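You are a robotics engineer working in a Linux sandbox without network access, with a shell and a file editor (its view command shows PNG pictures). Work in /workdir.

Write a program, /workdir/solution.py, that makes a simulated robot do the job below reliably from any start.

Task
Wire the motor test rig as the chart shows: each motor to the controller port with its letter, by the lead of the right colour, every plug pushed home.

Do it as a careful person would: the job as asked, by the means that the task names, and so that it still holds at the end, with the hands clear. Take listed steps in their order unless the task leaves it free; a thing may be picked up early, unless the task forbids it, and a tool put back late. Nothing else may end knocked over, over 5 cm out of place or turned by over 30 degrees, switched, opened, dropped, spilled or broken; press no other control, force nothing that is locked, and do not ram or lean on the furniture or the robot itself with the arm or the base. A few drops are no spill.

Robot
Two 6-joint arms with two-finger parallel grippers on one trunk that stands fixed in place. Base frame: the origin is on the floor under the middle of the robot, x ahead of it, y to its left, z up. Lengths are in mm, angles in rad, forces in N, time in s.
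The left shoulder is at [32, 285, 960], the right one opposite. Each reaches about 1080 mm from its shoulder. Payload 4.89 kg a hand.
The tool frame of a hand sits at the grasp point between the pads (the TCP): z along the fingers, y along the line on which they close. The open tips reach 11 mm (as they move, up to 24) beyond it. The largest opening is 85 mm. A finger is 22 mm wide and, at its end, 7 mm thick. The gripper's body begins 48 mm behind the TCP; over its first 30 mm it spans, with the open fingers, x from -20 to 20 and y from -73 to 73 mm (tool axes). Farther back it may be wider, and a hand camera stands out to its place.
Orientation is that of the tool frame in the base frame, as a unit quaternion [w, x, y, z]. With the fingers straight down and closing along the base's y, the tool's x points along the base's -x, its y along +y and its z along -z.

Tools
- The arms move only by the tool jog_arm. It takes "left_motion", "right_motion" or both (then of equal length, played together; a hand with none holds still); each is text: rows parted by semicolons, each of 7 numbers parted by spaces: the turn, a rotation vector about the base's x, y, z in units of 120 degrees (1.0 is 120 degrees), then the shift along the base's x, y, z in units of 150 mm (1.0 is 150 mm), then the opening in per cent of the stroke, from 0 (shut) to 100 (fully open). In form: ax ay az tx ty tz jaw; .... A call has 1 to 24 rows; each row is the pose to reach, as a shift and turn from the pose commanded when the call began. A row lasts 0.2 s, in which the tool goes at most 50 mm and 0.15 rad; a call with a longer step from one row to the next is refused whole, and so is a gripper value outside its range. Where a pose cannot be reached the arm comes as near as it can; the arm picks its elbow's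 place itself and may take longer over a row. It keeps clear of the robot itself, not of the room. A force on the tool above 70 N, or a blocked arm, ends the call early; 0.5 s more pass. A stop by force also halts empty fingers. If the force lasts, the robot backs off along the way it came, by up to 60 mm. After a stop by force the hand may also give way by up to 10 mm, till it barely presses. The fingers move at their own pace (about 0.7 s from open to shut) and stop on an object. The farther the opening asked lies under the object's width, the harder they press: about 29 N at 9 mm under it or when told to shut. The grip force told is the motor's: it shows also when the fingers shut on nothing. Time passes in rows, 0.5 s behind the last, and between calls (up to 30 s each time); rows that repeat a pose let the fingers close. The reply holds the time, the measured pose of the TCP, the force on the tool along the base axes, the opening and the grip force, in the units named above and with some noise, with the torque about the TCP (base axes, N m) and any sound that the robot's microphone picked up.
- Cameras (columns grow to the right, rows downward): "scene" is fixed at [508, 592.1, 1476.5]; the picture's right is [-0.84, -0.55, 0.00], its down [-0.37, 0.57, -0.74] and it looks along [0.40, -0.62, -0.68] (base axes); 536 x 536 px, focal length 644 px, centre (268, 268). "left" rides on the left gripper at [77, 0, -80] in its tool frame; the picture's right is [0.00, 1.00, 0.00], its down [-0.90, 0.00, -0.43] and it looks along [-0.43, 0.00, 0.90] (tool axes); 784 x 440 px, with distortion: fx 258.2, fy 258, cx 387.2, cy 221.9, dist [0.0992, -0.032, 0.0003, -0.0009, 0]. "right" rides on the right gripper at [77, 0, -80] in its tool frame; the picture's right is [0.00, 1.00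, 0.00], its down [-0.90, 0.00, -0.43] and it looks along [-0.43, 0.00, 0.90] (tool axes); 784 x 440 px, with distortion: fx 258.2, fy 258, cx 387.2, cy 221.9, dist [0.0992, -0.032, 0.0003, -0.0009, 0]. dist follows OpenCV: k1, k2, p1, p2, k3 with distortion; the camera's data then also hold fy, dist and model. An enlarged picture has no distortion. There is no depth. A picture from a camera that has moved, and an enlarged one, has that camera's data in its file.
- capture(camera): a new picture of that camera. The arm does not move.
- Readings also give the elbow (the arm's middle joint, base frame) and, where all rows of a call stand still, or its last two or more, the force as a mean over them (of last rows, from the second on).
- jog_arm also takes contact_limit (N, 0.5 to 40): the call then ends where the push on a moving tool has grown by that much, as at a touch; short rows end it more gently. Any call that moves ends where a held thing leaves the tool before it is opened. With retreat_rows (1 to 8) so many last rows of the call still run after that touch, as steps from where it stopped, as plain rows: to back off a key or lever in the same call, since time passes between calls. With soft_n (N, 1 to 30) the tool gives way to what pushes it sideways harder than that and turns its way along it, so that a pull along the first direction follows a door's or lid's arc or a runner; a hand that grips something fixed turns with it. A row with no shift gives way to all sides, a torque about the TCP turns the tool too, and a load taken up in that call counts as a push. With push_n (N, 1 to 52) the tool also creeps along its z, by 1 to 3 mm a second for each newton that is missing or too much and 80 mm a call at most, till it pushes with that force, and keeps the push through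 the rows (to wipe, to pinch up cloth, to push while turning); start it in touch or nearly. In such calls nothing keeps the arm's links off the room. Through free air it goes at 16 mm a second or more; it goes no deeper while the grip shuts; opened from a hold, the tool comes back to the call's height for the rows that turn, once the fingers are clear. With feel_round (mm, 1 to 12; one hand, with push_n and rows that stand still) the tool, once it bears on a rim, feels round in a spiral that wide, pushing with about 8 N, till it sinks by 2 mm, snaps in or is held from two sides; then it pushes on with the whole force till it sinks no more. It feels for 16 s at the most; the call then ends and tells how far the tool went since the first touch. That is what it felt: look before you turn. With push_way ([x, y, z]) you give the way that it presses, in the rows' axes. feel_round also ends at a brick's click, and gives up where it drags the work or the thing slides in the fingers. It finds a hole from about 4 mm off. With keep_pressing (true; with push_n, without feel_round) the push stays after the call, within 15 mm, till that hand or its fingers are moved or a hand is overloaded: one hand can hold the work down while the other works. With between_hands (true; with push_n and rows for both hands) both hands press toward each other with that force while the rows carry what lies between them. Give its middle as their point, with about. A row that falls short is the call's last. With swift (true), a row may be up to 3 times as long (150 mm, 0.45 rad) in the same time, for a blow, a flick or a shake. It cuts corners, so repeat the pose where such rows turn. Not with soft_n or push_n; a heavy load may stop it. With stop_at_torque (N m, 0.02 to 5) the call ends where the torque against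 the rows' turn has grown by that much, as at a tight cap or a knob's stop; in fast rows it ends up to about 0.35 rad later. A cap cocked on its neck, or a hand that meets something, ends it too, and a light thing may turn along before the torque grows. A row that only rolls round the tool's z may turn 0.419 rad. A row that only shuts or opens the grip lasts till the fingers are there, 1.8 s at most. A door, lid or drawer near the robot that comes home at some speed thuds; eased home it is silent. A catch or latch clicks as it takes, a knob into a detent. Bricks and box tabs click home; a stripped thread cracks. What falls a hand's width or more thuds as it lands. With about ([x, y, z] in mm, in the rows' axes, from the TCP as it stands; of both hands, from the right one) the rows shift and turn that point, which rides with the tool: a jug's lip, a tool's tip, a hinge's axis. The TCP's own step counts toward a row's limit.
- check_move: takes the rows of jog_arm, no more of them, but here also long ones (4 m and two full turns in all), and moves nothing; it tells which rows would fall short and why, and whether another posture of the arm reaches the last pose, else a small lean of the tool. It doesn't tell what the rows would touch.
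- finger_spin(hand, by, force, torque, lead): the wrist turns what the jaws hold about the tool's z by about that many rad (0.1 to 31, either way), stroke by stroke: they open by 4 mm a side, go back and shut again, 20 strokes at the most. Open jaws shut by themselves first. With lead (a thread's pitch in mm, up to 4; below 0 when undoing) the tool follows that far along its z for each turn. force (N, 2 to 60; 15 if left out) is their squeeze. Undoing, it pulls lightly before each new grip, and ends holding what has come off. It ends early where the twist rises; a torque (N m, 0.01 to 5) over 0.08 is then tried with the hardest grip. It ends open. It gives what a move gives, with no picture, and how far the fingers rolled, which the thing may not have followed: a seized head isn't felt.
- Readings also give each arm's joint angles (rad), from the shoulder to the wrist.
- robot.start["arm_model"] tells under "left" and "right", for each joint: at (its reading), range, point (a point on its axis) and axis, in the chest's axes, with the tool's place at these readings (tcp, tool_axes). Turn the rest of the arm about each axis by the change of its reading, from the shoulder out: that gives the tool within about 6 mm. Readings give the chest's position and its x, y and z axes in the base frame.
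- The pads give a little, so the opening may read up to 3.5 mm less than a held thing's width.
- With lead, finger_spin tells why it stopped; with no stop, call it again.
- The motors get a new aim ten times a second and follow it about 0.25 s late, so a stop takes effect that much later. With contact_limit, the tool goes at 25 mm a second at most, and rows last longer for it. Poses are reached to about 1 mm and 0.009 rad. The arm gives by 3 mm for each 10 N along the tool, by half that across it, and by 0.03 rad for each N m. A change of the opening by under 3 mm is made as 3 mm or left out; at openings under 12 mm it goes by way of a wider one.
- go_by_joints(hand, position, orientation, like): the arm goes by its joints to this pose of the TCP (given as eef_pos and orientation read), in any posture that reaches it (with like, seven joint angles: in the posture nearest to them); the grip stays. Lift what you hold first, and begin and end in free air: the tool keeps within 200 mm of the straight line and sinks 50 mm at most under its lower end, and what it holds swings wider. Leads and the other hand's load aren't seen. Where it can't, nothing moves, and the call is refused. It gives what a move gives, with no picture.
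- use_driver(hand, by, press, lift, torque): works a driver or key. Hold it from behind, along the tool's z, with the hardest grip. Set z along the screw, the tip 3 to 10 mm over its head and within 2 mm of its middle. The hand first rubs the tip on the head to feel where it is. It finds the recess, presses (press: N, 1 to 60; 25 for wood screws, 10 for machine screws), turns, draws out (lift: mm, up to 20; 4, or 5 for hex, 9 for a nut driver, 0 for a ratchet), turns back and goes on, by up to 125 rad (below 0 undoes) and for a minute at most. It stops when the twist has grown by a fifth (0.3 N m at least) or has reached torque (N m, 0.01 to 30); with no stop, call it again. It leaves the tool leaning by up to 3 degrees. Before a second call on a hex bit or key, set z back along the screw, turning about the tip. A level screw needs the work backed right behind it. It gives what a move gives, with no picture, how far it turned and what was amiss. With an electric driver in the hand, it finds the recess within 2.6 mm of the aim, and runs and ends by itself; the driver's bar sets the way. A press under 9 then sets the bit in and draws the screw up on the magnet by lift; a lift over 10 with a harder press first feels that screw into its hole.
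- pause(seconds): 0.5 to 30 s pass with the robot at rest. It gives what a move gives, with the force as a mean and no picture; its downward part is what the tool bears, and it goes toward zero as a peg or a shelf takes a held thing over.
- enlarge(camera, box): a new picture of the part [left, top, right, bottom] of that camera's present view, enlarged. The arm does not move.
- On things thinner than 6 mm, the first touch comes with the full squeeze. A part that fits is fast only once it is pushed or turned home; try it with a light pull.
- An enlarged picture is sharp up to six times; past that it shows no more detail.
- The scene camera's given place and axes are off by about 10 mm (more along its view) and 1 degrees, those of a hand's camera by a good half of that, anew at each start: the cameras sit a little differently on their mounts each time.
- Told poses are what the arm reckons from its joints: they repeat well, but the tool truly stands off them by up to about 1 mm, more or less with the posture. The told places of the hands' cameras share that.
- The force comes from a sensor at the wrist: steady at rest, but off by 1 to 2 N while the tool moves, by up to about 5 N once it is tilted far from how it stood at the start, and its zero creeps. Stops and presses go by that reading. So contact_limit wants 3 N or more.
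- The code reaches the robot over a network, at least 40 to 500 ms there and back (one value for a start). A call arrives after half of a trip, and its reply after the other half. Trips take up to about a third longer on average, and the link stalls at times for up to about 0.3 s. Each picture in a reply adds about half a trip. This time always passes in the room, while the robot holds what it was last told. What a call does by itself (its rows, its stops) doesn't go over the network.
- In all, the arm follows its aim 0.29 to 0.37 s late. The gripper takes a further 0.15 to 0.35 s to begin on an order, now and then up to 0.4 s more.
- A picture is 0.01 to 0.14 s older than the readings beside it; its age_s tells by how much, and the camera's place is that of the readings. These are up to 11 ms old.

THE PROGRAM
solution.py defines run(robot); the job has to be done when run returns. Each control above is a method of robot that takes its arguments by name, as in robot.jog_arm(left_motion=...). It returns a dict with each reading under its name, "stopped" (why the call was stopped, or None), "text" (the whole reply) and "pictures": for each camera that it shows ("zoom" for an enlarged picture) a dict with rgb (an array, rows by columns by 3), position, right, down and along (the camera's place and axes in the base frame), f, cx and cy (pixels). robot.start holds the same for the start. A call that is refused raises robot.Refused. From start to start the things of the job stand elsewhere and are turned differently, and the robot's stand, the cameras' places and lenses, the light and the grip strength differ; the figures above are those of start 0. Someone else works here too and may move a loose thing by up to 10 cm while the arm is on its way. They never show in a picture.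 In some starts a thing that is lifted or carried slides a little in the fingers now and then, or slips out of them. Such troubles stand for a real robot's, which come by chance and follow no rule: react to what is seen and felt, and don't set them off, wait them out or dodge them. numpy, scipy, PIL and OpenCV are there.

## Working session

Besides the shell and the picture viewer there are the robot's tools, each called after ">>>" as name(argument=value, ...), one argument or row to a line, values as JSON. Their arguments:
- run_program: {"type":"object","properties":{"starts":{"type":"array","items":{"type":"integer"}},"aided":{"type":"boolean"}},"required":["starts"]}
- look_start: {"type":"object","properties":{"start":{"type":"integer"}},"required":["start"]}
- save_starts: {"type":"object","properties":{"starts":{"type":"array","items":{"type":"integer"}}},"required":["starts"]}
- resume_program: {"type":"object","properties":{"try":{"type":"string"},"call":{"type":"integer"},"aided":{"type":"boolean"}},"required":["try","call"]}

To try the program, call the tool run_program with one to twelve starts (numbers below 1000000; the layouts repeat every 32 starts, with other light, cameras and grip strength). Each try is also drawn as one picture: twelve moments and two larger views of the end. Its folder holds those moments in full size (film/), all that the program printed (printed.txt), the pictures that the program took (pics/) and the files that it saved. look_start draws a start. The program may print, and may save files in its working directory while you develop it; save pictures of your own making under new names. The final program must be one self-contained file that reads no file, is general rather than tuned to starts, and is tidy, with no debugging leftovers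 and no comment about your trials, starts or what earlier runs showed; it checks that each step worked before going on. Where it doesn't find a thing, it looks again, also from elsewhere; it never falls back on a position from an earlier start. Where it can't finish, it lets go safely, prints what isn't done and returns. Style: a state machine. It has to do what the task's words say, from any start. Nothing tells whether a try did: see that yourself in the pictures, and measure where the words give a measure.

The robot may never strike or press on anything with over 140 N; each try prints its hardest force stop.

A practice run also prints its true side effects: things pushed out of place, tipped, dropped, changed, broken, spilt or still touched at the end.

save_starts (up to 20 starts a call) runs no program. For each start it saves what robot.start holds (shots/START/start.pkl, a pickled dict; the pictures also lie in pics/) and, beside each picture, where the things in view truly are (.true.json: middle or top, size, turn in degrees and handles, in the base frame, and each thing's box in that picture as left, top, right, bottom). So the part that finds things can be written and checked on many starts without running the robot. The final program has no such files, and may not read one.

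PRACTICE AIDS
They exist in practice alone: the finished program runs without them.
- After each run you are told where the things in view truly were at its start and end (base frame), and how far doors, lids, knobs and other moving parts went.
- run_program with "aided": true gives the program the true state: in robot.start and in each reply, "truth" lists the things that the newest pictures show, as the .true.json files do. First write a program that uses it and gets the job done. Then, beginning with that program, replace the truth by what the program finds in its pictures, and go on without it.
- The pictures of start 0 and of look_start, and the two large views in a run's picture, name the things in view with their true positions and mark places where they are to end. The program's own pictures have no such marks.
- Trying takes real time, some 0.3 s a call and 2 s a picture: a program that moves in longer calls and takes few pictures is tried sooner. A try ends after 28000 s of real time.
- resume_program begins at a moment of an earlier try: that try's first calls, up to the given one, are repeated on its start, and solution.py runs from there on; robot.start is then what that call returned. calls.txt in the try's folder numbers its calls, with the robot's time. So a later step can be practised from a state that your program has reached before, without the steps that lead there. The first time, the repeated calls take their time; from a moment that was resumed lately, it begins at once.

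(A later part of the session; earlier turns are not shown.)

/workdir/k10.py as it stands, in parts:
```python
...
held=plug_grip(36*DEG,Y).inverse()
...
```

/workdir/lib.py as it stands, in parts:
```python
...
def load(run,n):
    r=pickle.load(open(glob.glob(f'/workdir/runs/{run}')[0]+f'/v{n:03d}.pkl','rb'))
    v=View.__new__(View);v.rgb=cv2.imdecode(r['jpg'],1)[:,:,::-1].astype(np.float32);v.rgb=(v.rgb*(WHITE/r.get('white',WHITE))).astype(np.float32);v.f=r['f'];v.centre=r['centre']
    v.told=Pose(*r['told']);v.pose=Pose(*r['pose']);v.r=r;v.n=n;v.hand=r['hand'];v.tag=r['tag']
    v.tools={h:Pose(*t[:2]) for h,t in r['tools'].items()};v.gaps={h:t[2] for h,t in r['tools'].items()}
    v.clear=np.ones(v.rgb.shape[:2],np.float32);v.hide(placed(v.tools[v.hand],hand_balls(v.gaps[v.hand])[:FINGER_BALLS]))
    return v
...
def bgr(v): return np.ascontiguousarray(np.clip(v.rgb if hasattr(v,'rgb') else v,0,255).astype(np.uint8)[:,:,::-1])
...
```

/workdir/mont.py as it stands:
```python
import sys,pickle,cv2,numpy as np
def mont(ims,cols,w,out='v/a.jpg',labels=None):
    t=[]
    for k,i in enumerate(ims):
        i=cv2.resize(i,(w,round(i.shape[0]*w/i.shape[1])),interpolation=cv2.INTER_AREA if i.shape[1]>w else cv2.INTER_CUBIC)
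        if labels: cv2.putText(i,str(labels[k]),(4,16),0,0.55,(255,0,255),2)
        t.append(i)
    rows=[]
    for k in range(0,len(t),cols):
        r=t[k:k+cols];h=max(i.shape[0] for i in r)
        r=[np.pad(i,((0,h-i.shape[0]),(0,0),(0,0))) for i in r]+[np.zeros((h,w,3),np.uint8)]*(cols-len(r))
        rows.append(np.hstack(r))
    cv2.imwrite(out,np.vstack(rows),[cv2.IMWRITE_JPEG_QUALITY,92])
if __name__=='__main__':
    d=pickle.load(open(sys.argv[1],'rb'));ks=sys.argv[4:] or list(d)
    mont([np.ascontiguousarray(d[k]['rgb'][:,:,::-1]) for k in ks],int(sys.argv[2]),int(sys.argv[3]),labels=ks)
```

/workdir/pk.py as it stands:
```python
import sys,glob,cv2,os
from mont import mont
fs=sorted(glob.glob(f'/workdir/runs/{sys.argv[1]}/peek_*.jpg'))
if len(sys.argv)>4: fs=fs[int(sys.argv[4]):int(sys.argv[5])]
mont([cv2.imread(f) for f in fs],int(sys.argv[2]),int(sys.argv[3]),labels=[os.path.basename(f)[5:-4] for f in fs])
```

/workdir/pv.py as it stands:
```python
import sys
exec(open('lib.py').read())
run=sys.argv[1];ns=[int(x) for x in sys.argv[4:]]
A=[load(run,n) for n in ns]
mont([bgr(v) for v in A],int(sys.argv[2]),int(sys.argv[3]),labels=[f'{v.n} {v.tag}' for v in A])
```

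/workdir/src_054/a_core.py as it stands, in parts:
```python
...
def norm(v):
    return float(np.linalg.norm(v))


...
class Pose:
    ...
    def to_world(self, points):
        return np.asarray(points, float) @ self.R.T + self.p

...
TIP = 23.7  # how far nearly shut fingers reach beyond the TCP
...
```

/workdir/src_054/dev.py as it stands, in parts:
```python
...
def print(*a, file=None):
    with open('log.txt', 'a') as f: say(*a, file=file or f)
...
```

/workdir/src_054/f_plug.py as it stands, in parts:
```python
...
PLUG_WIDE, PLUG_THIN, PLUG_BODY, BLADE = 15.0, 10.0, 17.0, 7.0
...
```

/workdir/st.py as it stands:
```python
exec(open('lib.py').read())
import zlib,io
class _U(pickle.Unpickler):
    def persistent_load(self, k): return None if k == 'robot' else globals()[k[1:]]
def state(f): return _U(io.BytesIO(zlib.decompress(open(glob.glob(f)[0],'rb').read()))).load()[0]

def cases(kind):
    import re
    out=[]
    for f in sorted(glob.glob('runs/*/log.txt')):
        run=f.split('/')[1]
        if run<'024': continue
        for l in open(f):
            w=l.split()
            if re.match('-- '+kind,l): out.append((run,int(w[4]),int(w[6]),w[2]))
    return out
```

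View /workdir/v/a.jpg

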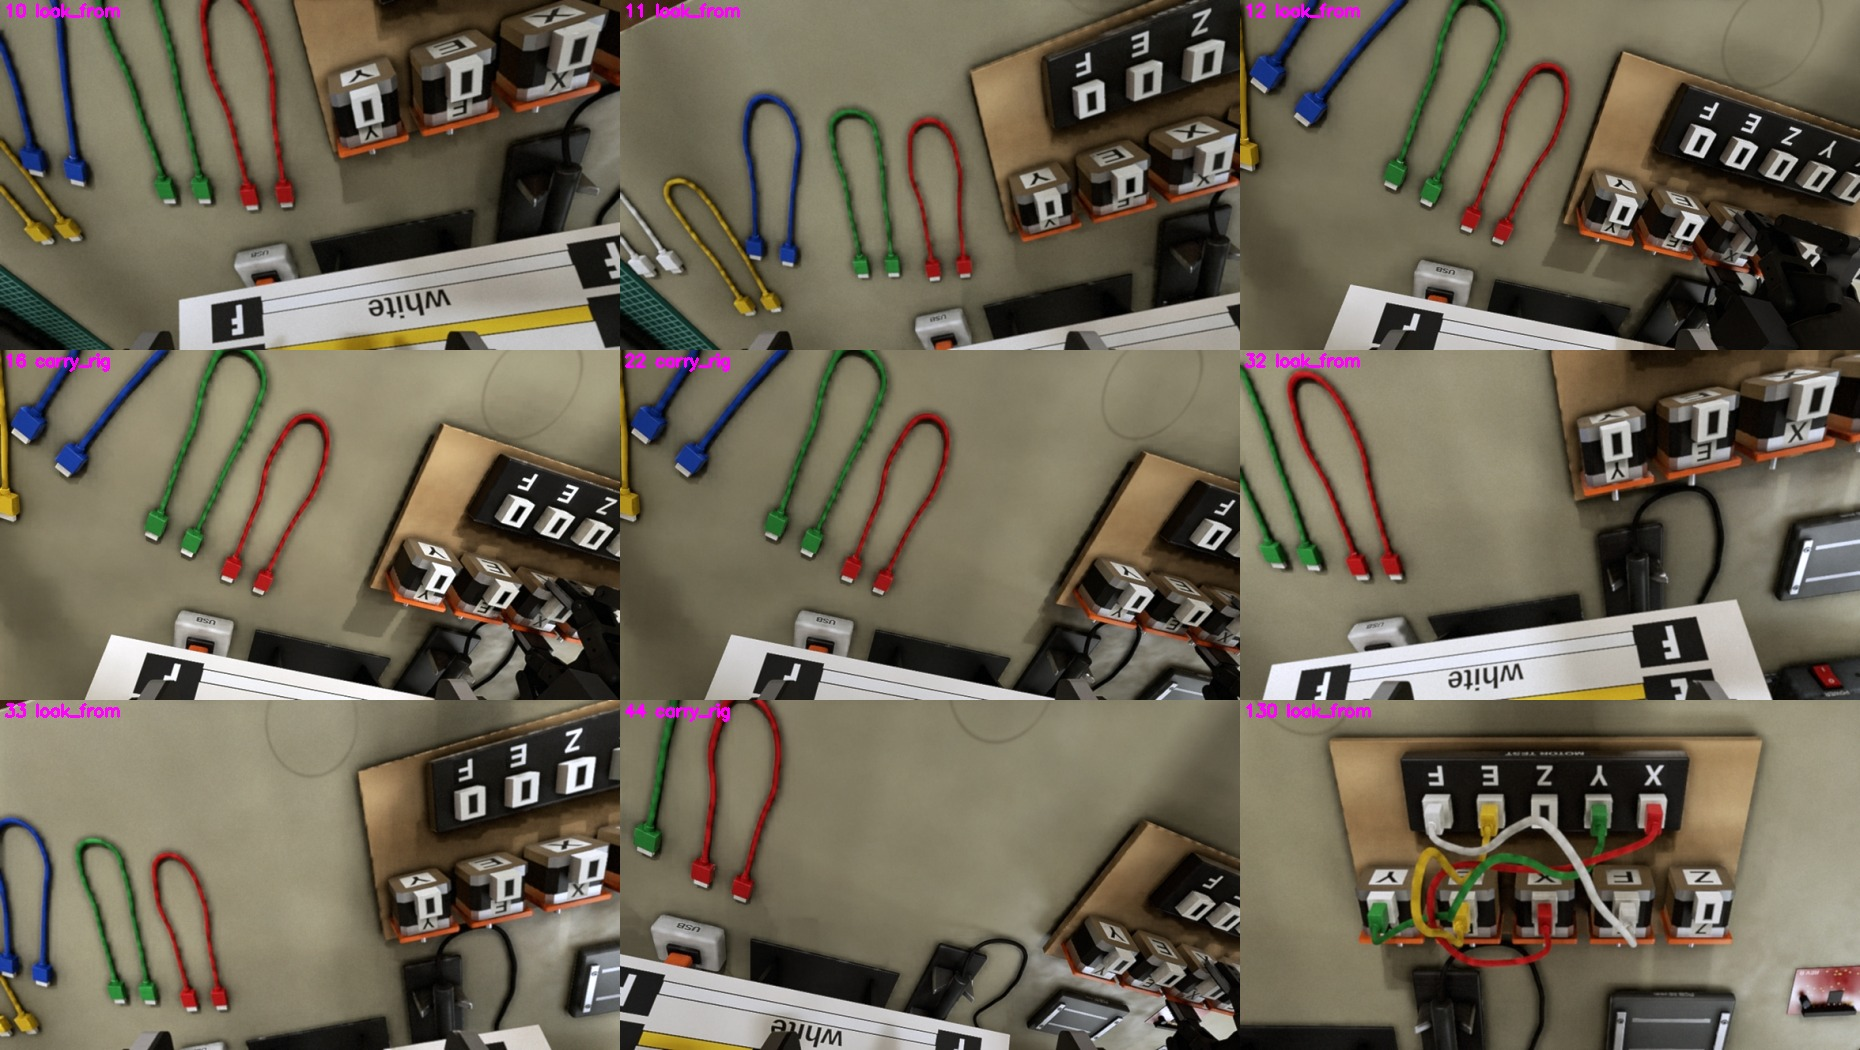

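```bash
cd /workdir && grep "^pinned \[(" runs/0[45]*/log.txt | cut -c1-200; grep -n "return_rig" runs/054_start61/moves.txt | cut -c1-330; for s in 32 33 40 46; do echo $s; grep "return_rig" runs/054_start$s/moves.txt | grep feel | cut -c1-260; done
```

```text
runs/047_start0/log.txt:pinned [(np.float64(45.2), 'red'), (np.float64(81.9), 'red')]
runs/048_start5/log.txt:pinned [(np.float64(47.6), 'red'), (np.float64(-3.5), 'red')]
runs/049_start0/log.txt:pinned [(np.float64(45.2), 'red'), (np.float64(68.1), 'red')]
runs/050_start5/log.txt:pinned [(np.float64(47.6), 'red'), (np.float64(5.299999999999997), 'red')]
runs/051_start37/log.txt:pinned [(np.float64(47.1), 'red'), (np.float64(9.600000000000001), 'red')]
runs/051_start39/log.txt:pinned [(np.float64(270.4), 'red')]
runs/051_start47/log.txt:pinned [(np.float64(148.1), 'red'), (np.float64(111.5), 'red')]
runs/051_start53/log.txt:pinned [(np.float64(247.3), 'red')]
runs/053_start39/log.txt:pinned [(np.float64(270.4), 'red')]
runs/053_start60/log.txt:pinned [(np.float64(193.3), 'red'), (np.float64(191.3), 'red')]
runs/054_start32/log.txt:pinned [(np.float64(54.6), 'red'), (np.float64(92.8), 'red')]
runs/054_start33/log.txt:pinned [(np.float64(240.7), 'red')]
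runs/054_start40/log.txt:pinned [(np.float64(65.5), 'red'), (np.float64(99.0), 'red')]
runs/054_start46/log.txt:pinned [(np.float64(209.7), 'red')]
runs/054_start61/log.txt:pinned [(np.float64(24.7), 'white')]
runs/054_start61/log.txt:pinned [(np.float64(34.3), 'white')]
373:#492 905.1 rt2178 go<move<travel<return_rig left 14 [859.2 653.6 994. ] [859.  653.4 994.1] F [ 0.  -0.1  0.2] gap 84.8   
374:#493 908.1 rt2180 go<move<return_rig<steps left 11 [859.5 623.6 804. ] [859.2 623.6 803.7] F [ 0.1 -0.5  0.6] gap 84.8   
375:#494 910.4 rt2182 feel<return_rig<steps<run left 8 [859.5 623.6 764. ] [859.6 623.8 763.8] F [ 0.1 -0.3  1. ] gap 84.8 {'contact_limit': 4.0}  
376:#495 918.4 rt2220 feel<return_rig<steps<run left 24 [862.5 335.3 764. ] [860.8 459.  763.9] F [ 0.3 -0.4  0.4] gap 84.8 {'contact_limit': 32.0} stopped in row 16 (left hand): the force on the tool changed by as much as was asked; the commanded pose now lies on the row's line, as far along as the tool got ["stopped in row 16 
377:#496 920.1 rt2222 go<move<return_rig<steps left 5 [860.3 509.  788.9] [860.7 509.2 788.8] F [ 0.2 -0.6  0.1] gap 84.8   
378:#497 922.1 rt2224 go<move<return_rig<steps left 6 [860.3 509.  988.9] [860.7 509.  988.6] F [ 0.  -0.4  0.1] gap 84.8   
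32
#353 682.9 rt1660 feel<return_rig<steps<run left 8 [786.9 421.5 763.5] [787.1 421.6 764. ] F [-0.3  0.5  1.4] gap 85.1 {'contact_limit': 4.0}  
#354 687.1 rt1676 feel<return_rig<steps<run left 17 [798.3 337.9 763.5] [798.5 341.5 764.6] F [-2.1 11.2  1.5] gap 85.1 {'contact_limit': 32.0}  
33
#335 746.8 rt1732 feel<return_rig<steps<run left 8 [870.7 409.6 764.5] [871.1 409.8 764.7] F [ 0.   0.7 -0.4] gap 85.1 {'contact_limit': 4.0}  
#336 750.3 rt1743 feel<return_rig<steps<run left 12 [859.9 351.3 764.5] [861.1 355.1 765.2] F [ 1.7 10.5  0.2] gap 85.1 {'contact_limit': 32.0}  
40
#345 626.9 rt1539 feel<return_rig<steps<run left 8 [692.9 489.1 764.3] [692.5 489.3 764.2] F [-0.1 -0.4  0.5] gap 85.1 {'contact_limit': 4.0}  
#346 630.8 rt1550 feel<return_rig<steps<run left 20 [709.8 395.  764.3] [704.3 426.8 764.9] F [ 0.5 -0.2  0.8] gap 85.1 {'contact_limit': 32.0} stopped in row 17 (left hand): the force on the tool changed by as much as was asked; the commanded pose now lies on
46
#344 616.3 rt1552 feel<return_rig<steps<run left 8 [737.3 486.4 763.9] [737.4 486.2 763.2] F [-0.2  0.1  0.2] gap 85.2 {'contact_limit': 4.0}  
#345 620.4 rt1566 feel<return_rig<steps<run left 17 [754.8 404.5 763.9] [754.6 408.2 764.2] F [-2.6 11.2  1.1] gap 85.2 {'contact_limit': 32.0}  
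```

```bash
cd /workdir && python3 pv.py 054_start48 3 620 13 14 25 26 37 38 41 42 43 && cp v/a.jpg v/b.jpg && python3 pk.py 054_start48 4 460 0 8
```

```text
(no output)
```

View /workdir/v/b.jpg

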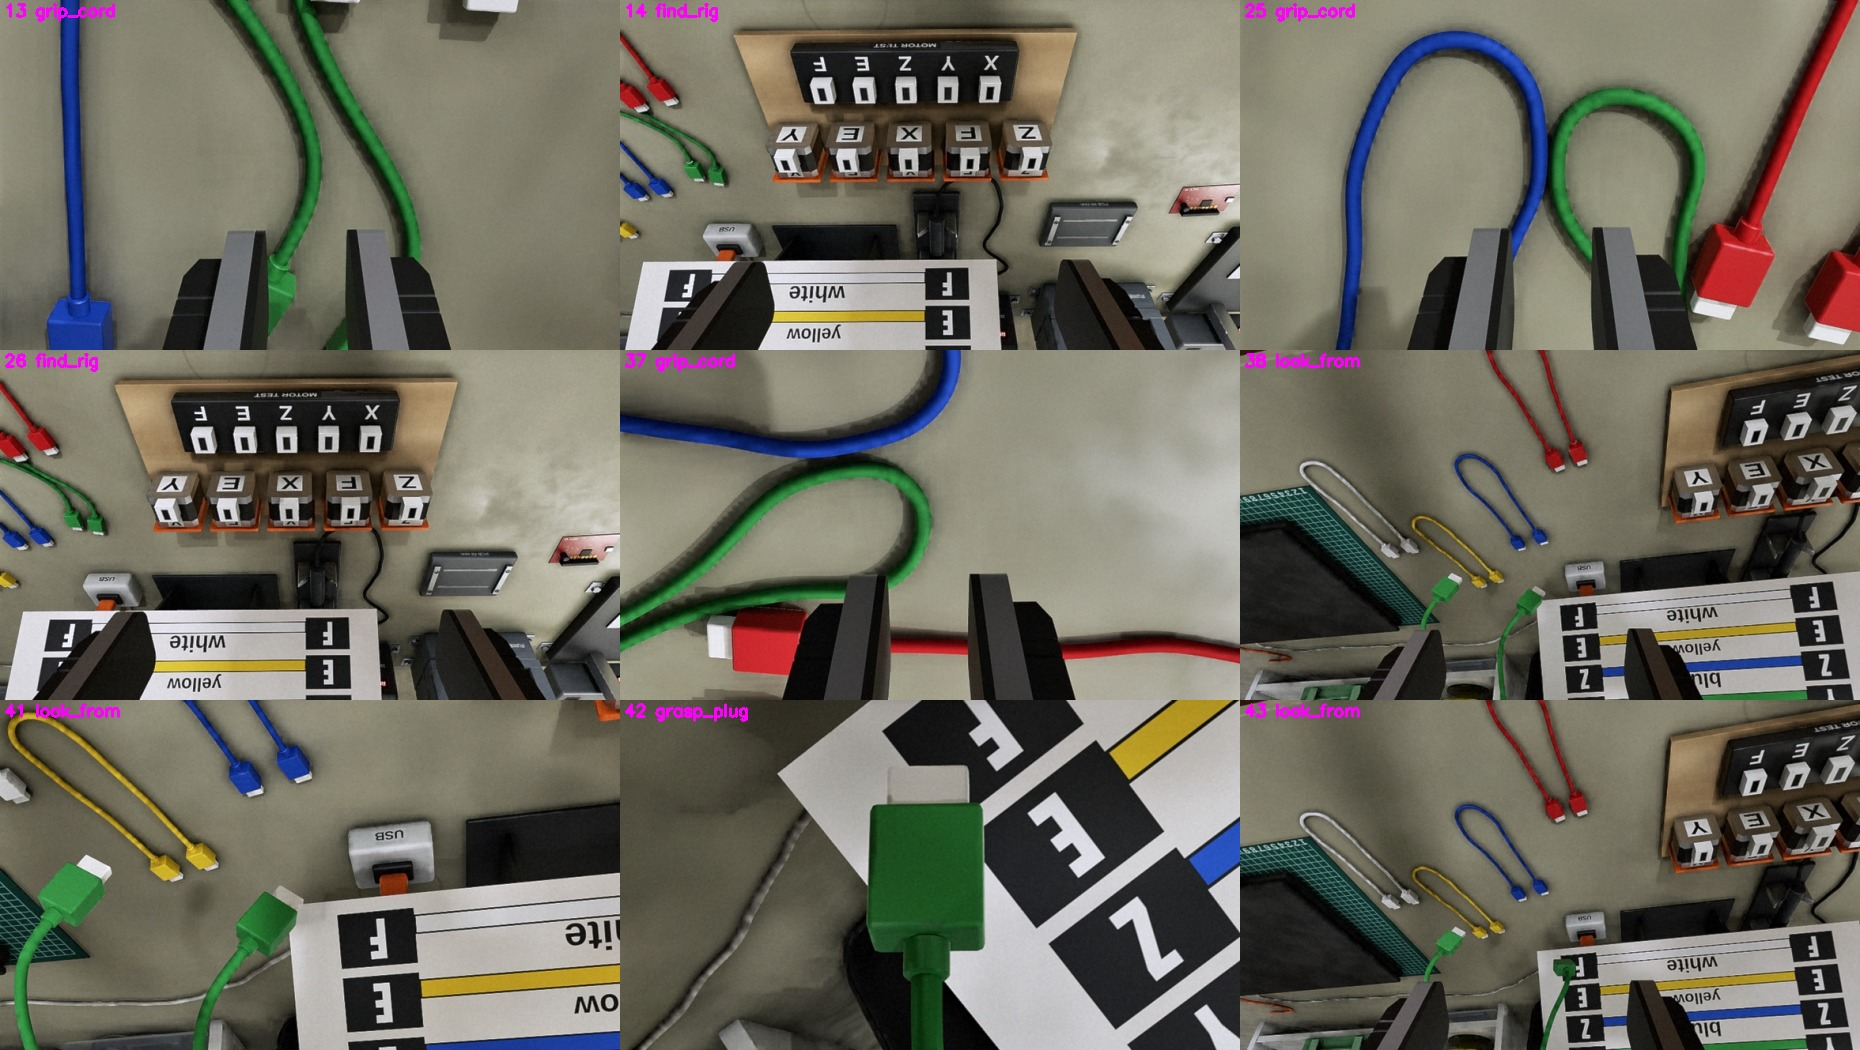

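View /workdir/v/a.jpg

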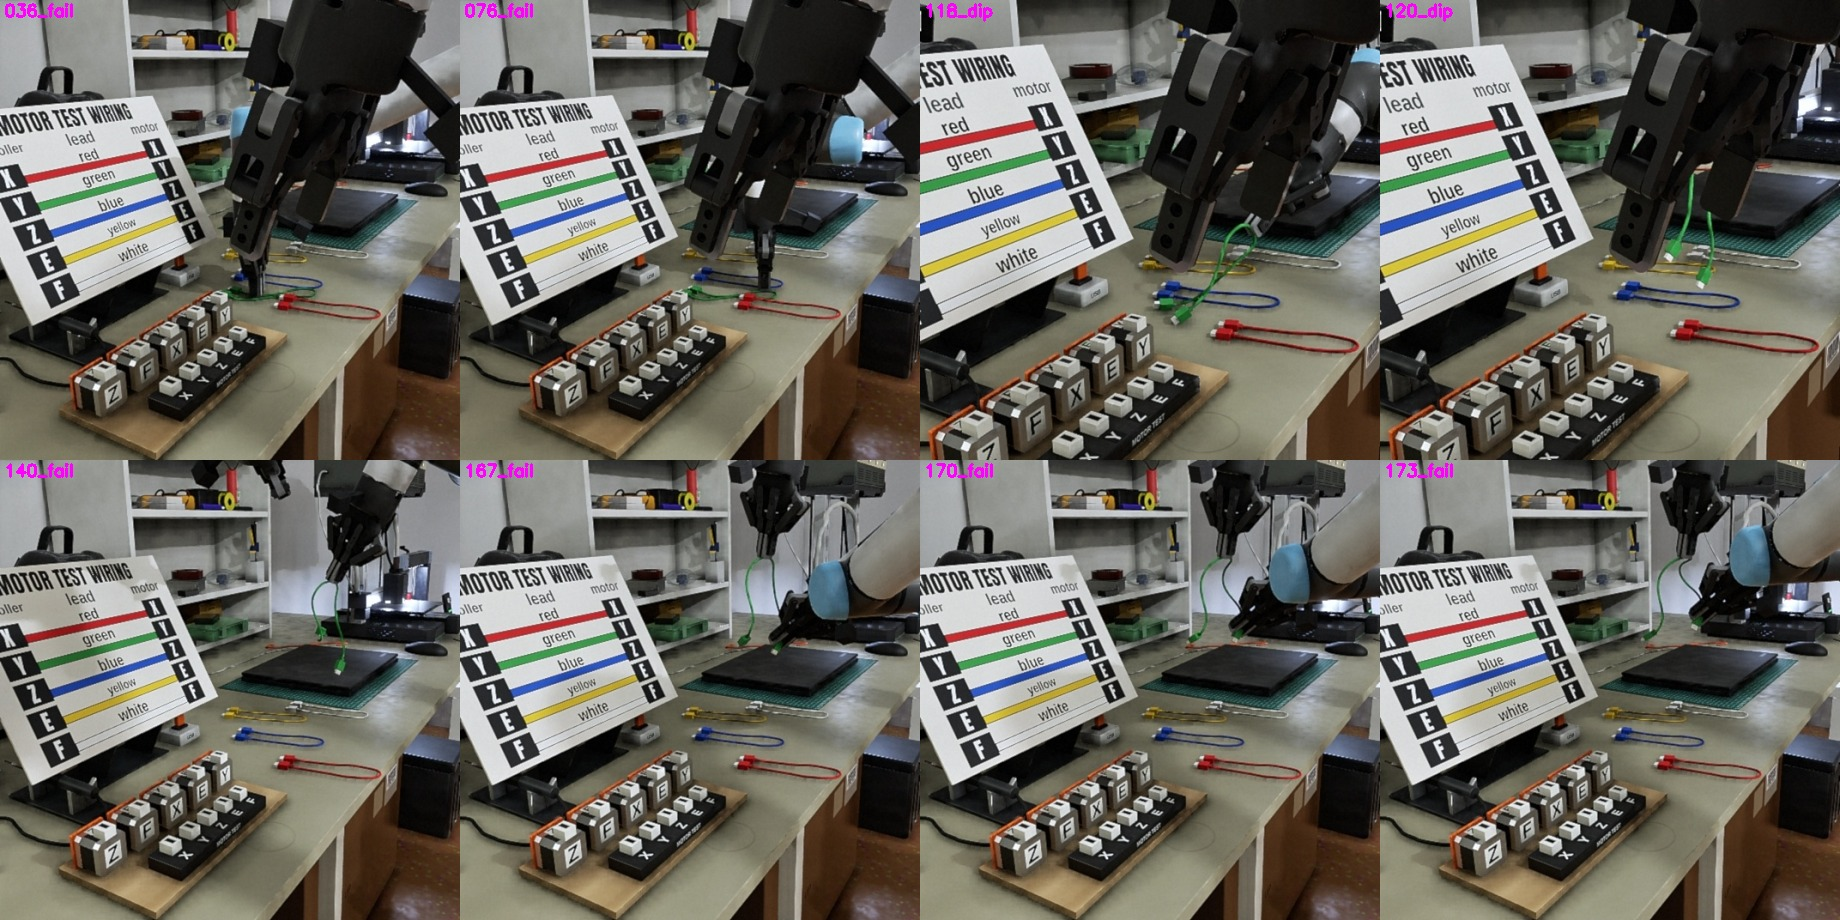

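```bash
cd /workdir && grep -E "^#(13[5-9]|14[0-1]|16[3-9]|17[0-9]) " runs/054_start48/moves.txt | cut -c1-240; echo; grep -E "^#(3[0-9]|4[0-6]) " runs/054_start32/moves.txt | cut -c1-260; python3 - <<'E'
exec(open('st.py').read())
import re
for f in sorted(glob.glob('runs/05[1-4]*/state_*_let_hang.bin')):
    j=state(f);h=j.hands
    if not j.held.get('left') or h.opening['right']: continue
    plug=h.aim['left']@j.held['left']; tip=h.aim['right'].to_world([0,0,TIP-3])
    print(f.split('/')[1][4:],j.colour[0],round(norm(plug.to_world([0,0,-PLUG_BODY])-tip)),end='; ')
E
```

```text
#135 233.9 rt462 go<move<settle<grasp_plug left 8 [714.6 -62.6 962.3] [714.2 -62.6 961.7] F [ 0.  -1.4  1.4] gap 35.1   
#136 235.3 rt468 go<move<settle<grasp_plug left 3 [714.9 -62.5 963. ] [714.2 -62.7 962.6] F [ 0.4 -1.7  1.1] gap 35.1   
#137 237.3 rt476 jaws<grasp_plug<take_hanging<take_first left 3 [714.9 -62.5 963. ] [714.2 -62.7 962.5] F [ 0.  -1.4  0.9] gap 15.3   
#138 239.9 rt487 go<together<let_hang<steps left 8 [ 685.3  -46.4 1079.3] [ 684.3  -46.6 1079.8] F [-1.8 -1.4  0.6] gap 15.3   
#138 239.9 rt487 go<together<let_hang<steps right 8 [ 663.1 -165.1 1088.5] [ 662.2 -165.6 1088.1] F [ 0.1 -0.4  0.6] gap 2.1   
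#139 242.2 rt496 go<together<let_hang<steps left 8 [ 735.7  -30.2 1195.6] [ 735.2  -30.5 1195.8] F [-3.5 -0.5  0.2] gap 0.0  something slipped in the left fingers ['stopped in row 8 (left hand): the held thing left the tool; the commanded p
#139 242.2 rt496 go<together<let_hang<steps right 8 [ 690.7 -150.2 1065.6] [ 690.3 -151.1 1065.3] F [-0.1 -0.4  0.4] gap 2.1  something slipped in the left fingers ['stopped in row 8 (left hand): the held thing left the tool; the commanded 
#164 286.5 rt656 go<move<settle<grasp_plug left 8 [ 702.4 -129.6  953.3] [ 702.3 -128.8  953.3] F [ 0.  -1.1  1.1] gap 35.7   
#165 287.9 rt660 go<move<settle<grasp_plug left 3 [ 702.5 -130.3  953.4] [ 702.7 -130.   953.6] F [ 0.1 -1.   1.5] gap 35.7   
#166 289.9 rt670 jaws<grasp_plug<take_hanging<take_first left 3 [ 702.5 -130.3  953.4] [ 702.7 -130.   953.7] F [ 0.1 -0.9  1.3] gap 15.3   
#169 293.1 rt690 feel<recover<steps<run left 5 [ 702.7 -130.   975.7] [ 702.7 -129.9  975.3] F [ 0.2 -1.3  0.2] gap 15.3 {'contact_limit': 10.0}  
#172 296.4 rt705 feel<recover<steps<run left 5 [ 702.7 -129.9  997.2] [ 702.6 -129.8  997.4] F [ 0.7 -0.9  0.7] gap 15.3 {'contact_limit': 10.0}  
#175 299.6 rt721 feel<recover<steps<run left 5 [ 702.6 -129.7 1019.4] [ 702.9 -129.9 1019.7] F [ 0.1 -1.5  0.6] gap 15.3 {'contact_limit': 10.0}  
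#176 301.4 rt728 jaws<release<withdraw<put_away right 3 [ 715.1  -79.8 1111.7] [ 715.1  -79.8 1111.7] F [-0.4  0.1  0.3] gap 15.9   
#177 303.1 rt734 go<move<release<withdraw right 5 [ 702.8  -78.8 1180.6] [ 703.1  -78.5 1180.1] F [-0.2 -0.1 -0.2] gap 15.9   

#31 56.6 rt82 feel<carry_rig<shift_rig<steps left 3 [832.5 194.6 819.6] [833.2 195.1 819.1] F [ -0.3  -0.5 -17.7] gap 41.9 {'contact_limit': 8.0}  
#33 58.6 rt88 feel<carry_rig<shift_rig<steps left 3 [832.5 206.6 819.6] [833.2 206.7 819.5] F [ -0.2  -0.4 -17.9] gap 41.9 {'contact_limit': 8.0}  
#35 61.6 rt95 feel<carry_rig<shift_rig<steps left 3 [832.5 218.6 819.6] [832.3 218.5 819.3] F [  0.4  -0.3 -18.3] gap 41.9 {'contact_limit': 8.0}  
#37 63.9 rt101 feel<carry_rig<shift_rig<steps left 3 [832.5 230.6 819.6] [832.  230.5 819.5] F [  0.   -0.7 -17.8] gap 41.9 {'contact_limit': 8.0}  
#39 65.9 rt106 feel<carry_rig<shift_rig<steps left 3 [832.5 242.6 819.6] [832.7 242.3 819.8] F [  0.   -0.1 -17.6] gap 41.9 {'contact_limit': 8.0}  
#40 67.3 rt109 feel<shift_rig<steps<run left 3 [832.5 242.6 808.1] [832.9 242.4 813.8] F [ 3.9 -0.6 -4.2] gap 41.9 {'contact_limit': 25.0}  
#41 71.3 rt115 jaws<release<shift_rig<steps left 3 [832.9 242.4 813.8] [833.5 242.8 814.5] F [-0.5 -0.1 -0.2] gap 60.8   
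#42 73.1 rt117 go<move<release<shift_rig left 5 [833.6 242.5 883.8] [832.8 243.1 877.7] F [ 0.1 -0.3 -0.6] gap 60.8   
#46 78.0 rt124 go<move<travel<withdraw left 13 [ 563.7  400.  1038.6] [ 564.2  399.6 1039.3] F [ 0.4  0.5 -0.5] gap 60.8   
start34 g 176; start34 y 168; start34 r 179; start34 w 200; start34 b 173; start36 g 209; start36 y 185; start36 r 174; start36 w 199; start36 b 177; start37 g 165; start37 y 209; start37 r 153; start37 w 189; start37 b 175; start39 g 217; start41 g 183; start41 y 193; start41 r 182; start41 w 193; start41 b 183; start42 g 194; start42 y 187; start42 r 176; start42 w 203; start42 b 177; start45 g 165; start47 g 201; start47 y 188; start47 r 174; start47 w 207; start47 b 180; start52 g 209; start52 y 172; start53 g 163; start53 y 170; start53 y 204; start59 g 178; start59 y 180; start59 y 196; start63 g 174; start63 y 212; start63 r 180; start63 w 175; start35 g 221; start35 y 197; start35 r 180; start35 w 197; start35 b 178; start39 g 203; start39 y 178; start39 r 163; start39 w 198; start39 w 186; start39 w 210; start39 b 167; start42 g 196; start42 y 183; start42 r 258; start42 w 202; start42 b 178; start43 g 175; start43 y 176; start43 r 183; start43 w 177; start43 b 172; start44 g 175; start44 y 182; start44 r 175; start44 w 180; start44 b 199; start45 g 161; start45 y 201; start45 r 166; start45 w 195; start45 b 177; start45 b 99; start45 b 183; start52 g 209; start52 y 175; start52 r 207; start52 w 203; start52 b 186; start55 g 155; start55 y 182; start55 r 180; start55 w 182; start55 b 170; start56 g 180; start56 y 182; start56 r 179; start56 w 198; start56 b 179; start58 g 176; start58 y 179; start58 r 182; start58 w 192; start58 b 183; start60 g 203; start60 y 185; start60 r 179; start60 w 189; start60 b 177; start63 g 174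; start63 y 211; start63 r 202; start63 w 181; start63 b 191; start32 g 196; start32 y 182; start32 r 179; start32 w 208; start32 b 178; start33 g 203; start33 y 179; start33 r 180; start33 w 201; start33 b 175; start38 g 196; start38 y 200; start38 r 180; start38 w 207; start38 b 177; start40 g 186; start40 y 186; start40 r 179; start40 w 202; start40 b 177; start46 g 207; start46 y 172; start46 r 181; start46 w 181; start46 b 184; start48 g 139; start48 g 156; start48 g 135; start48 g 115; start48 y 180; start48 r 182; start48 w 194; start48 b 185; start49 g 191; start49 y 204; start49 r 183; start49 w 187; start49 b 178; start50 g 175; start50 y 178; start50 r 186; start50 w 200; start50 b 161; start54 g 180; start54 y 180; start54 r 180; start54 w 182; start54 b 163; start57 g 181; start57 y 172; start57 r 175; start57 w 202; start57 b 176; start61 g 202; start61 y 185; start61 r 178; start61 w 202; start61 b 178; start62 g 173; start62 y 178; start62 r 196; start62 w 176; start62 b 167; 
```

```bash
cd /workdir && ls runs/054_start40/peek* && grep -A3 "return_rig" runs/054_start40/log.txt | cut -c1-150; python3 - <<'E'
import cv2,glob
from mont import mont
exec(open('lib.py').read())
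fs=glob.glob('runs/054_start40/peek*return*')+glob.glob('runs/054_start61/peek*return*')
n=[int(l.split()[6]) for l in open('runs/054_start40/log.txt') if l.startswith('-- return_rig')][0]
mont([cv2.imread(f) for f in fs]+[bgr(load('054_start40',n)),bgr(load('054_start61',130))],2,800)
E
```

```text
runs/054_start40/peek_152_plug_port.jpg
runs/054_start40/peek_250_plug_port.jpg
runs/054_start40/peek_342_plug_port.jpg
runs/054_start40/peek_352_return_rig.jpg
runs/054_start40/peek_441_plug_port.jpg
runs/054_start40/peek_530_plug_port.jpg
-- return_rig red call 342 pic 83 t 618.3
look over [0 1 4 5 6 7 8 9] {np.int64(4), np.int64(5), np.int64(6)} [11.38 30.1  -0.01]
-- choose_lead red call 352 pic 84 t 641.0
lead 186 False []
```

View /workdir/v/a.jpg

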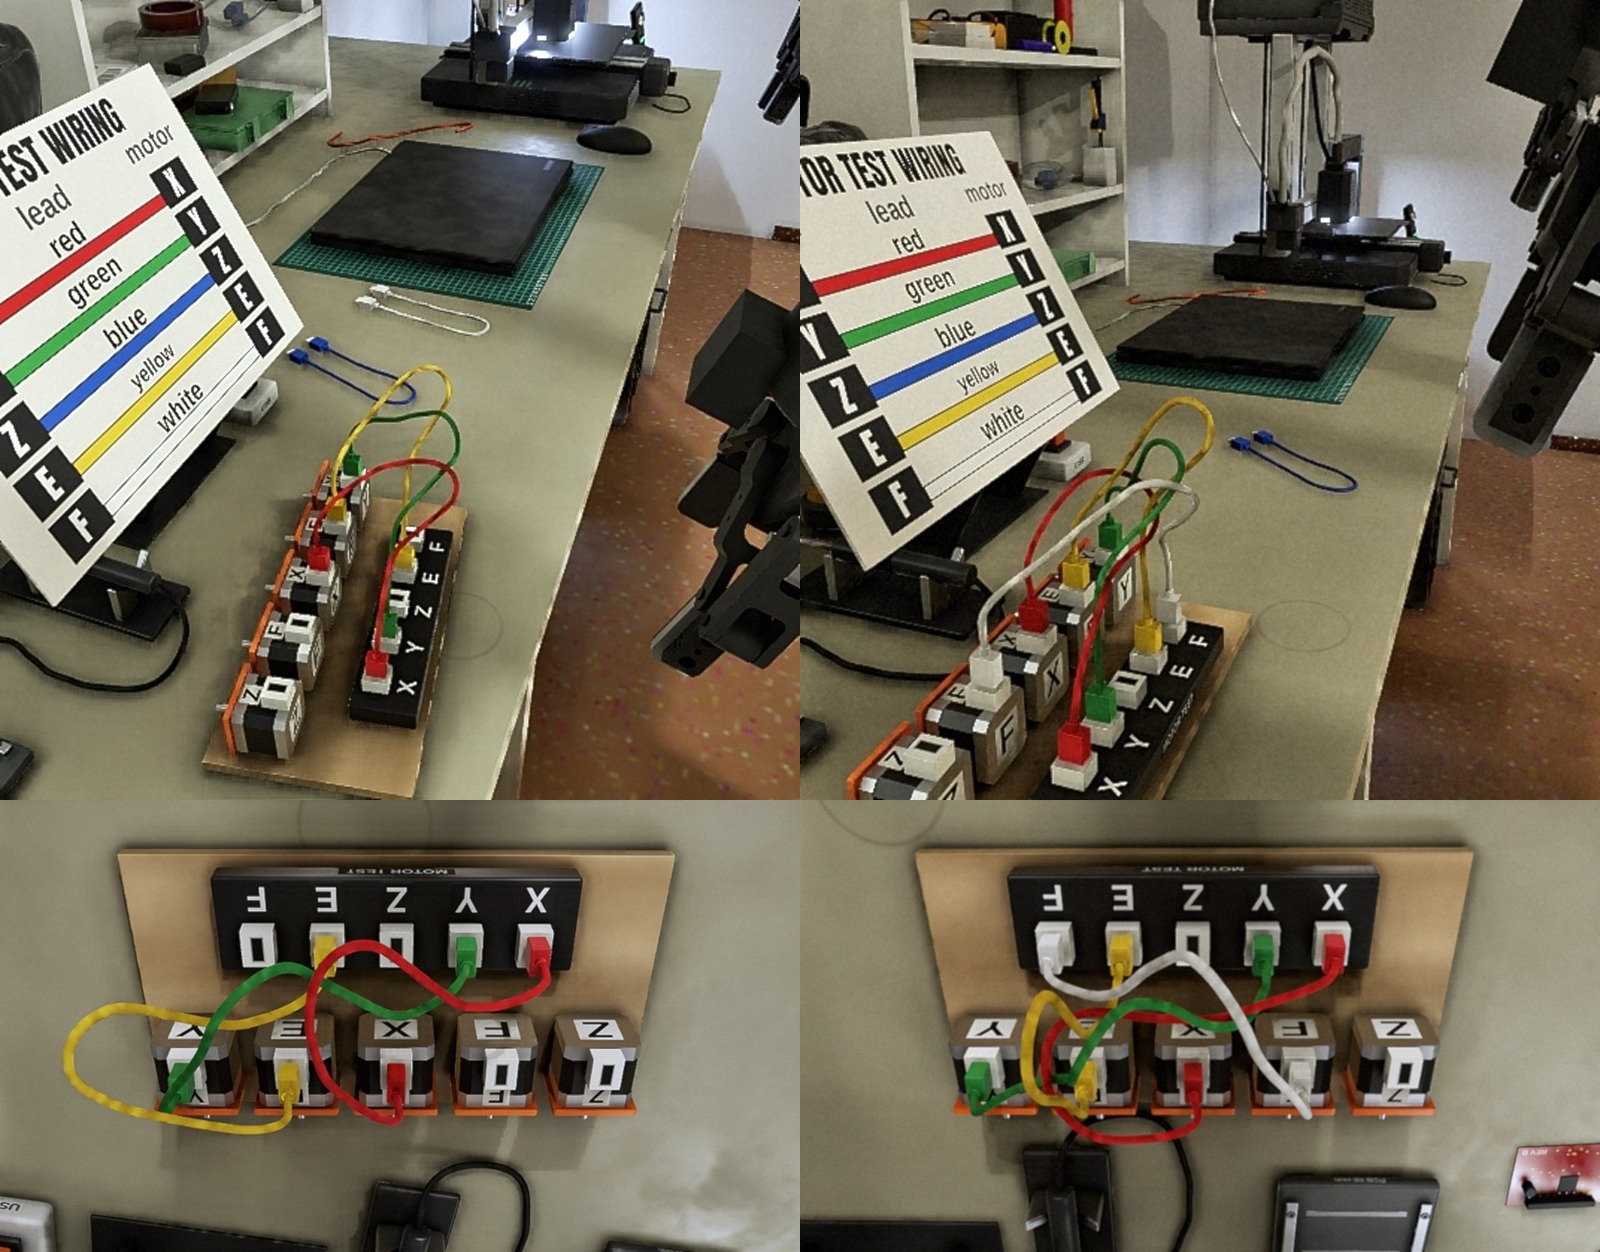

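```bash
cd /workdir && cat > k40.py <<'E'
exec(open('st.py').read())
import re,sys
rows=[]
for f in sorted(glob.glob(f'runs/{sys.argv[1]}*/state_*_let_hang.bin')):
    j=state(f);h=j.hands
    if not j.held.get('left') or h.opening['right']: continue
    run=f.split('/')[1];c=int(f.split('state_')[1][:3])
    plug=h.aim['left']@j.held['left']; tip=h.aim['right'].to_world([0,0,TIP-3])
    L=[l for l in open(f'runs/{run}/moves.txt') if 'let_hang' in l and c<int(l.split()[0][1:])<c+6]
    T=[l for l in L if 'together' in l]
    if not T: continue
    def g(l):
        m=re.findall(r'\[([^\]]*)\]',l);return np.array(m[1].split(),float),np.array(m[2].split(),float)
    (pl,fl),(pr,fr)=g(T[-2]),g(T[-1])
    sl=[l for l in open(f'runs/{run}/log.txt')];i=[k for k,l in enumerate(sl) if l.startswith('-- let_hang') and int(l.split()[4])==c][0]
    s=[l.split()[1][:5] for l in sl[i:i+25] if l.startswith('slide')][:1]
    rows.append((round(norm(plug.to_world([0,0,-PLUG_BODY])-tip)),run,j.colour,round(norm(pl-pr)),fl,fr,round(norm(fr),1),T[-2].split('gap')[1][:5],s))
rows.sort(key=lambda r:r[0])
for r in rows[:22]+rows[22::8]: print(*r)
print('big');[print(*r) for r in rows[22:] if r[6]>1.2 or float(r[7])<12]
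E
python3 k40.py 05[34]
```

```text
99 053_start45 blue 183 [ 1.8  5.2 -1.7] [-0.5  0.7  0.3] 0.9  0.0  []
139 054_start48 green 183 [-3.5 -0.5  0.2] [-0.1 -0.4  0.4] 0.6  0.0  []
155 053_start55 green 183 [ 0.6 -0.4 -0.9] [-0.6 -0.1  1. ] 1.2  15.2 []
161 053_start45 green 182 [ 1.6  4.3 -1.5] [0.  0.6 0.6] 0.8  15.2 []
161 054_start50 blue 182 [ 0.1 -2.3 -1.2] [-0.9  0.7  1.2] 1.7  15.1 ['-0.27']
163 053_start39 red 182 [ 1.2  0.6 -1.1] [0.2 0.1 0.4] 0.5  15.0 []
163 054_start54 blue 182 [ 0.3  0.2 -1.2] [ 0.3  0.3 -0.5] 0.7  14.7 ['1.315']
166 053_start45 red 182 [ 1.4  4.2 -2.3] [-0.1  0.8  1.2] 1.4  15.2 []
167 053_start39 blue 183 [ 1.8  1.2 -2.4] [0.1 0.8 1.5] 1.7  15.0 []
167 054_start62 blue 183 [ 1.6 -0.1  1.4] [-0.1  0.4 -1. ] 1.1  14.8 ['2.639']
170 053_start55 blue 183 [ 1.  -1.3 -1.2] [-0.2 -0.4  0.4] 0.6  15.2 []
172 053_start43 blue 182 [ 0.6 -1.5 -0.6] [-0.5  1.5  1.9] 2.5  15.1 []
172 054_start46 yellow 182 [-0.2  0.3 -3.6] [ 0.7  0.4 -0.4] 0.9  15.2 ['-0.24']
172 054_start57 yellow 182 [1.  1.6 4.7] [-1.6  0.   0.8] 1.8  15.0 ['0.437']
173 054_start62 green 182 [ 1.  -0.1  0. ] [ 1.   0.2 -0.8] 1.3  15.1 ['-0.18']
174 053_start63 green 182 [-0.9  1.1 -2.1] [1.5 0.  0.4] 1.6  14.9 []
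175 053_start43 green 183 [ 0.6 -1.4  0.2] [-1.   1.7  0.3] 2.0  14.9 []
175 053_start44 green 183 [-3.5 -3.4  8. ] [ 0.9 -0.5  0.3] 1.1  14.8 []
175 053_start44 red 183 [-4.3 -3.7  8. ] [ 1.2 -0.7  0.4] 1.4  14.8 []
175 053_start52 yellow 183 [-2.  -1.7  2.3] [ 0.4 -0.4 -1.1] 1.2  15.2 []
175 054_start33 blue 183 [-1.1  0.   0. ] [0.1 1.5 0. ] 1.5  15.4 ['-0.01']
175 054_start50 green 183 [-0.2 -1.8 -1.5] [-1.   1.3  1.4] 2.2  15.1 ['0.092']
175 054_start57 red 182 [0.9 2.6 3.9] [-1.7 -1.1  0.3] 2.0  14.7 ['0.175']
177 054_start38 blue 182 [-1.2 -0.6 -1.1] [0.5 1.  0.1] 1.1  14.7 ['2.297']
178 054_start61 red 182 [ 1.3  1.  -2.9] [-2.6 -0.1  0.3] 2.6  14.8 ['2.660']
179 054_start33 yellow 181 [-1.8 -0.7 -0.1] [0.2 1.3 0. ] 1.3  15.4 ['-0.05']
180 054_start48 yellow 182 [-3.8 -1.3 -0.5] [ 0.  -0.4  0.8] 0.9  15.3 ['-0.73']
182 053_start44 yellow 181 [-3.9 -3.2  8. ] [1.7 0.3 0.5] 1.8  15.1 []
183 053_start42 yellow 183 [-2.1  0.9  0.8] [-0.4  1.3 -0.6] 1.5  14.7 []
185 054_start61 yellow 182 [ 1.7  0.7 -3.4] [-2.4  0.   0.7] 2.5  15.1 ['1.679']
191 053_start63 blue 182 [-0.2  0.9 -1.5] [1.2 0.3 0.1] 1.2  14.9 []
196 054_start62 red 183 [0.7 0.  1.5] [ 1.1 -0.1 -1.3] 1.7  14.8 ['0.155']
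201 053_start45 yellow 183 [ 1.5  4.9 -2. ] [-0.2  0.6  0.4] 0.7  15.2 []
203 053_start39 green 182 [ 1.3  1.  -1.2] [0.4 0.5 1.7] 1.8  14.7 []
208 054_start32 white 183 [1.1 0.9 1.2] [ 0.7  1.2 -0.5] 1.5  15.2 ['1.897']
big
175 054_start57 red 182 [0.9 2.6 3.9] [-1.7 -1.1  0.3] 2.0  14.7 ['0.175']
176 053_start43 yellow 183 [-0.3 -0.9 -0.5] [-0.1  1.2  0.8] 1.4  14.9 []
176 054_start57 blue 183 [0.4 2.1 4. ] [-1.6 -1.4  0.7] 2.2  15.0 ['0.482']
176 054_start62 white 183 [ 1.1 -0.4  0.4] [ 0.7  0.6 -1.3] 1.6  15.1 ['1.298']
177 053_start43 white 182 [-0.2 -0.8 -0.5] [-0.4  1.4  0.8] 1.7  15.1 []
177 053_start45 blue 183 [ 1.8  5.2 -1.7] [-0.5  0.7  0.3] 0.9  0.0  []
177 054_start40 blue 183 [-2.3 -0.2  1.6] [-1.4  0.1 -1.1] 1.8  14.8 ['0.043']
178 053_start35 blue 183 [1.  1.1 0.8] [-1.7  0.   1.6] 2.3  14.8 []
178 053_start42 blue 182 [-2.4  0.2  0.4] [-0.8  1.2 -0.5] 1.5  14.7 []
178 054_start32 blue 183 [0.7 0.6 0.9] [ 1.1  0.6 -0.2] 1.3  15.2 ['-0.10']
178 054_start49 blue 184 [0.8 1.2 3.2] [-1.2 -1.   0.4] 1.6  14.9 ['-0.17']
178 054_start50 yellow 181 [-0.2 -1.5 -1.4] [-0.5  0.8  0.9] 1.3  15.1 ['-0.04']
178 054_start61 red 182 [ 1.3  1.  -2.9] [-2.6 -0.1  0.3] 2.6  14.8 ['2.660']
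178 054_start61 blue 182 [ 2.   0.7 -3.2] [-2.3  0.2  0.1] 2.3  14.8 ['0.351']
178 054_start62 yellow 183 [ 1.1 -0.6  0.6] [ 0.8 -0.1 -1.2] 1.4  15.1 ['1.739']
179 054_start32 red 183 [1.6 1.1 1. ] [ 1.6  0.8 -0.2] 1.8  15.2 ['0.202']
179 054_start33 yellow 181 [-1.8 -0.7 -0.1] [0.2 1.3 0. ] 1.3  15.4 ['-0.05']
179 054_start40 red 182 [-1.5 -0.6  1.9] [-1.2 -0.3 -0.9] 1.5  14.8 ['-0.02']
180 053_start55 red 182 [ 0.9 -0.4 -0.9] [-0.7 -0.5  1.1] 1.4  15.2 []
181 053_start63 white 183 [-0.4  0.7 -1.5] [1.3 1.3 0.5] 1.9  14.9 []
181 054_start57 green 182 [1.  2.3 5. ] [-1.8 -0.4  0.3] 1.9  15.0 ['-0.44']
182 053_start44 yellow 181 [-3.9 -3.2  8. ] [1.7 0.3 0.5] 1.8  15.1 []
182 054_start32 yellow 183 [0.7 1.  1. ] [ 1.2  1.2 -0.2] 1.7  15.2 ['1.389']
183 053_start42 yellow 183 [-2.1  0.9  0.8] [-0.4  1.3 -0.6] 1.5  14.7 []
183 053_start43 red 183 [ 0.2 -1.2 -0.6] [-0.3  1.5  0.9] 1.8  15.1 []
183 053_start45 blue 182 [ 2.7  4.7 -1.8] [-0.3  0.9  1.3] 1.6  15.2 []
183 053_start58 blue 182 [-1.8  1.5 -0.4] [-1.2 -1.7 -0.3] 2.1  15.2 []
185 054_start61 yellow 182 [ 1.7  0.7 -3.4] [-2.4  0.   0.7] 2.5  15.1 ['1.679']
186 053_start52 blue 182 [-2.6 -1.6  3. ] [-1.3 -0.5 -0.5] 1.5  14.8 []
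186 054_start40 yellow 183 [-0.8 -0.2  1.9] [-1.   0.2 -1.1] 1.5  15.2 ['0.515']
186 054_start50 red 183 [-0.2 -2.  -2. ] [-0.7  1.   1.6] 2.0  14.8 ['0.223']
192 053_start58 white 183 [-1.8  1.3 -0.1] [-0.9 -1.3  0.1] 1.6  14.8 []
196 053_start42 green 183 [-1.5  1.   0.1] [ 0.1  1.4 -0.8] 1.6  14.7 []
196 054_start62 red 183 [0.7 0.  1.5] [ 1.1 -0.1 -1.3] 1.7  14.8 ['0.155']
197 053_start35 yellow 182 [1.3 0.5 0.6] [-1.9 -0.1 -0.4] 1.9  14.8 []
197 053_start35 white 182 [0.8 1.2 1. ] [-1.8 -0.1  0.3] 1.8  14.8 []
198 053_start39 white 183 [ 1.9  1.1 -1. ] [0.3 0.9 0.9] 1.3  15.0 []
199 053_start44 blue 182 [-4.8 -3.9  9. ] [ 1.3 -0.1  0.6] 1.4  14.8 []
200 054_start50 white 183 [-0.2 -1.8 -1.6] [-0.3  0.8  1.2] 1.5  15.1 ['0.141']
201 054_start33 white 183 [-1.  -0.3 -0.4] [-0.3  1.6  0.2] 1.6  15.4 ['0.737']
202 053_start42 white 183 [-1.9  0.3  0.2] [ 0.   2.2 -0.6] 2.3  15.2 []
202 053_start63 red 183 [-0.9  0.4 -1.4] [1.3 0.4 0. ] 1.4  14.9 []
202 054_start40 white 182 [-1.1 -0.1  1.8] [-0.9  0.3 -0.9] 1.3  14.8 ['1.123']
202 054_start57 white 182 [0.8 2.1 4.1] [-1.6 -0.7  0.7] 1.9  15.0 ['0.660']
202 054_start61 green 182 [ 1.8  0.5 -3.4] [-2.4 -0.4  0.6] 2.5  14.8 ['0.313']
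202 054_start61 white 184 [ 1.6  0.6 -2.9] [-2.3  0.6  0.7] 2.5  15.1 ['0.751']
203 053_start39 green 182 [ 1.3  1.  -1.2] [0.4 0.5 1.7] 1.8  14.7 []
203 053_start52 white 183 [-1.8 -2.3  2.3] [-1.  -0.1 -1.6] 1.9  14.8 []
203 054_start33 green 183 [-1.7 -0.6  0.2] [0.3 1.2 0.2] 1.3  15.4 ['0.106']
207 053_start52 red 181 [-1.6 -2.   2. ] [-0.9 -0.1 -1.6] 1.8  15.2 []
208 054_start32 white 183 [1.1 0.9 1.2] [ 0.7  1.2 -0.5] 1.5  15.2 ['1.897']
210 053_start39 white 182 [ 1.3  1.  -1.4] [0.8 1.3 1. ] 1.8  14.7 []
211 053_start63 yellow 182 [-0.7  0.7 -1.5] [1.7 0.5 0.2] 1.8  14.9 []
221 053_start35 green 183 [1.3 0.5 0.8] [-2.   0.7 -0.2] 2.1  14.8 []
258 053_start42 red 183 [-2.4  0.5  0.2] [-0.5  2.1 -1.1] 2.4  3.2  []
```

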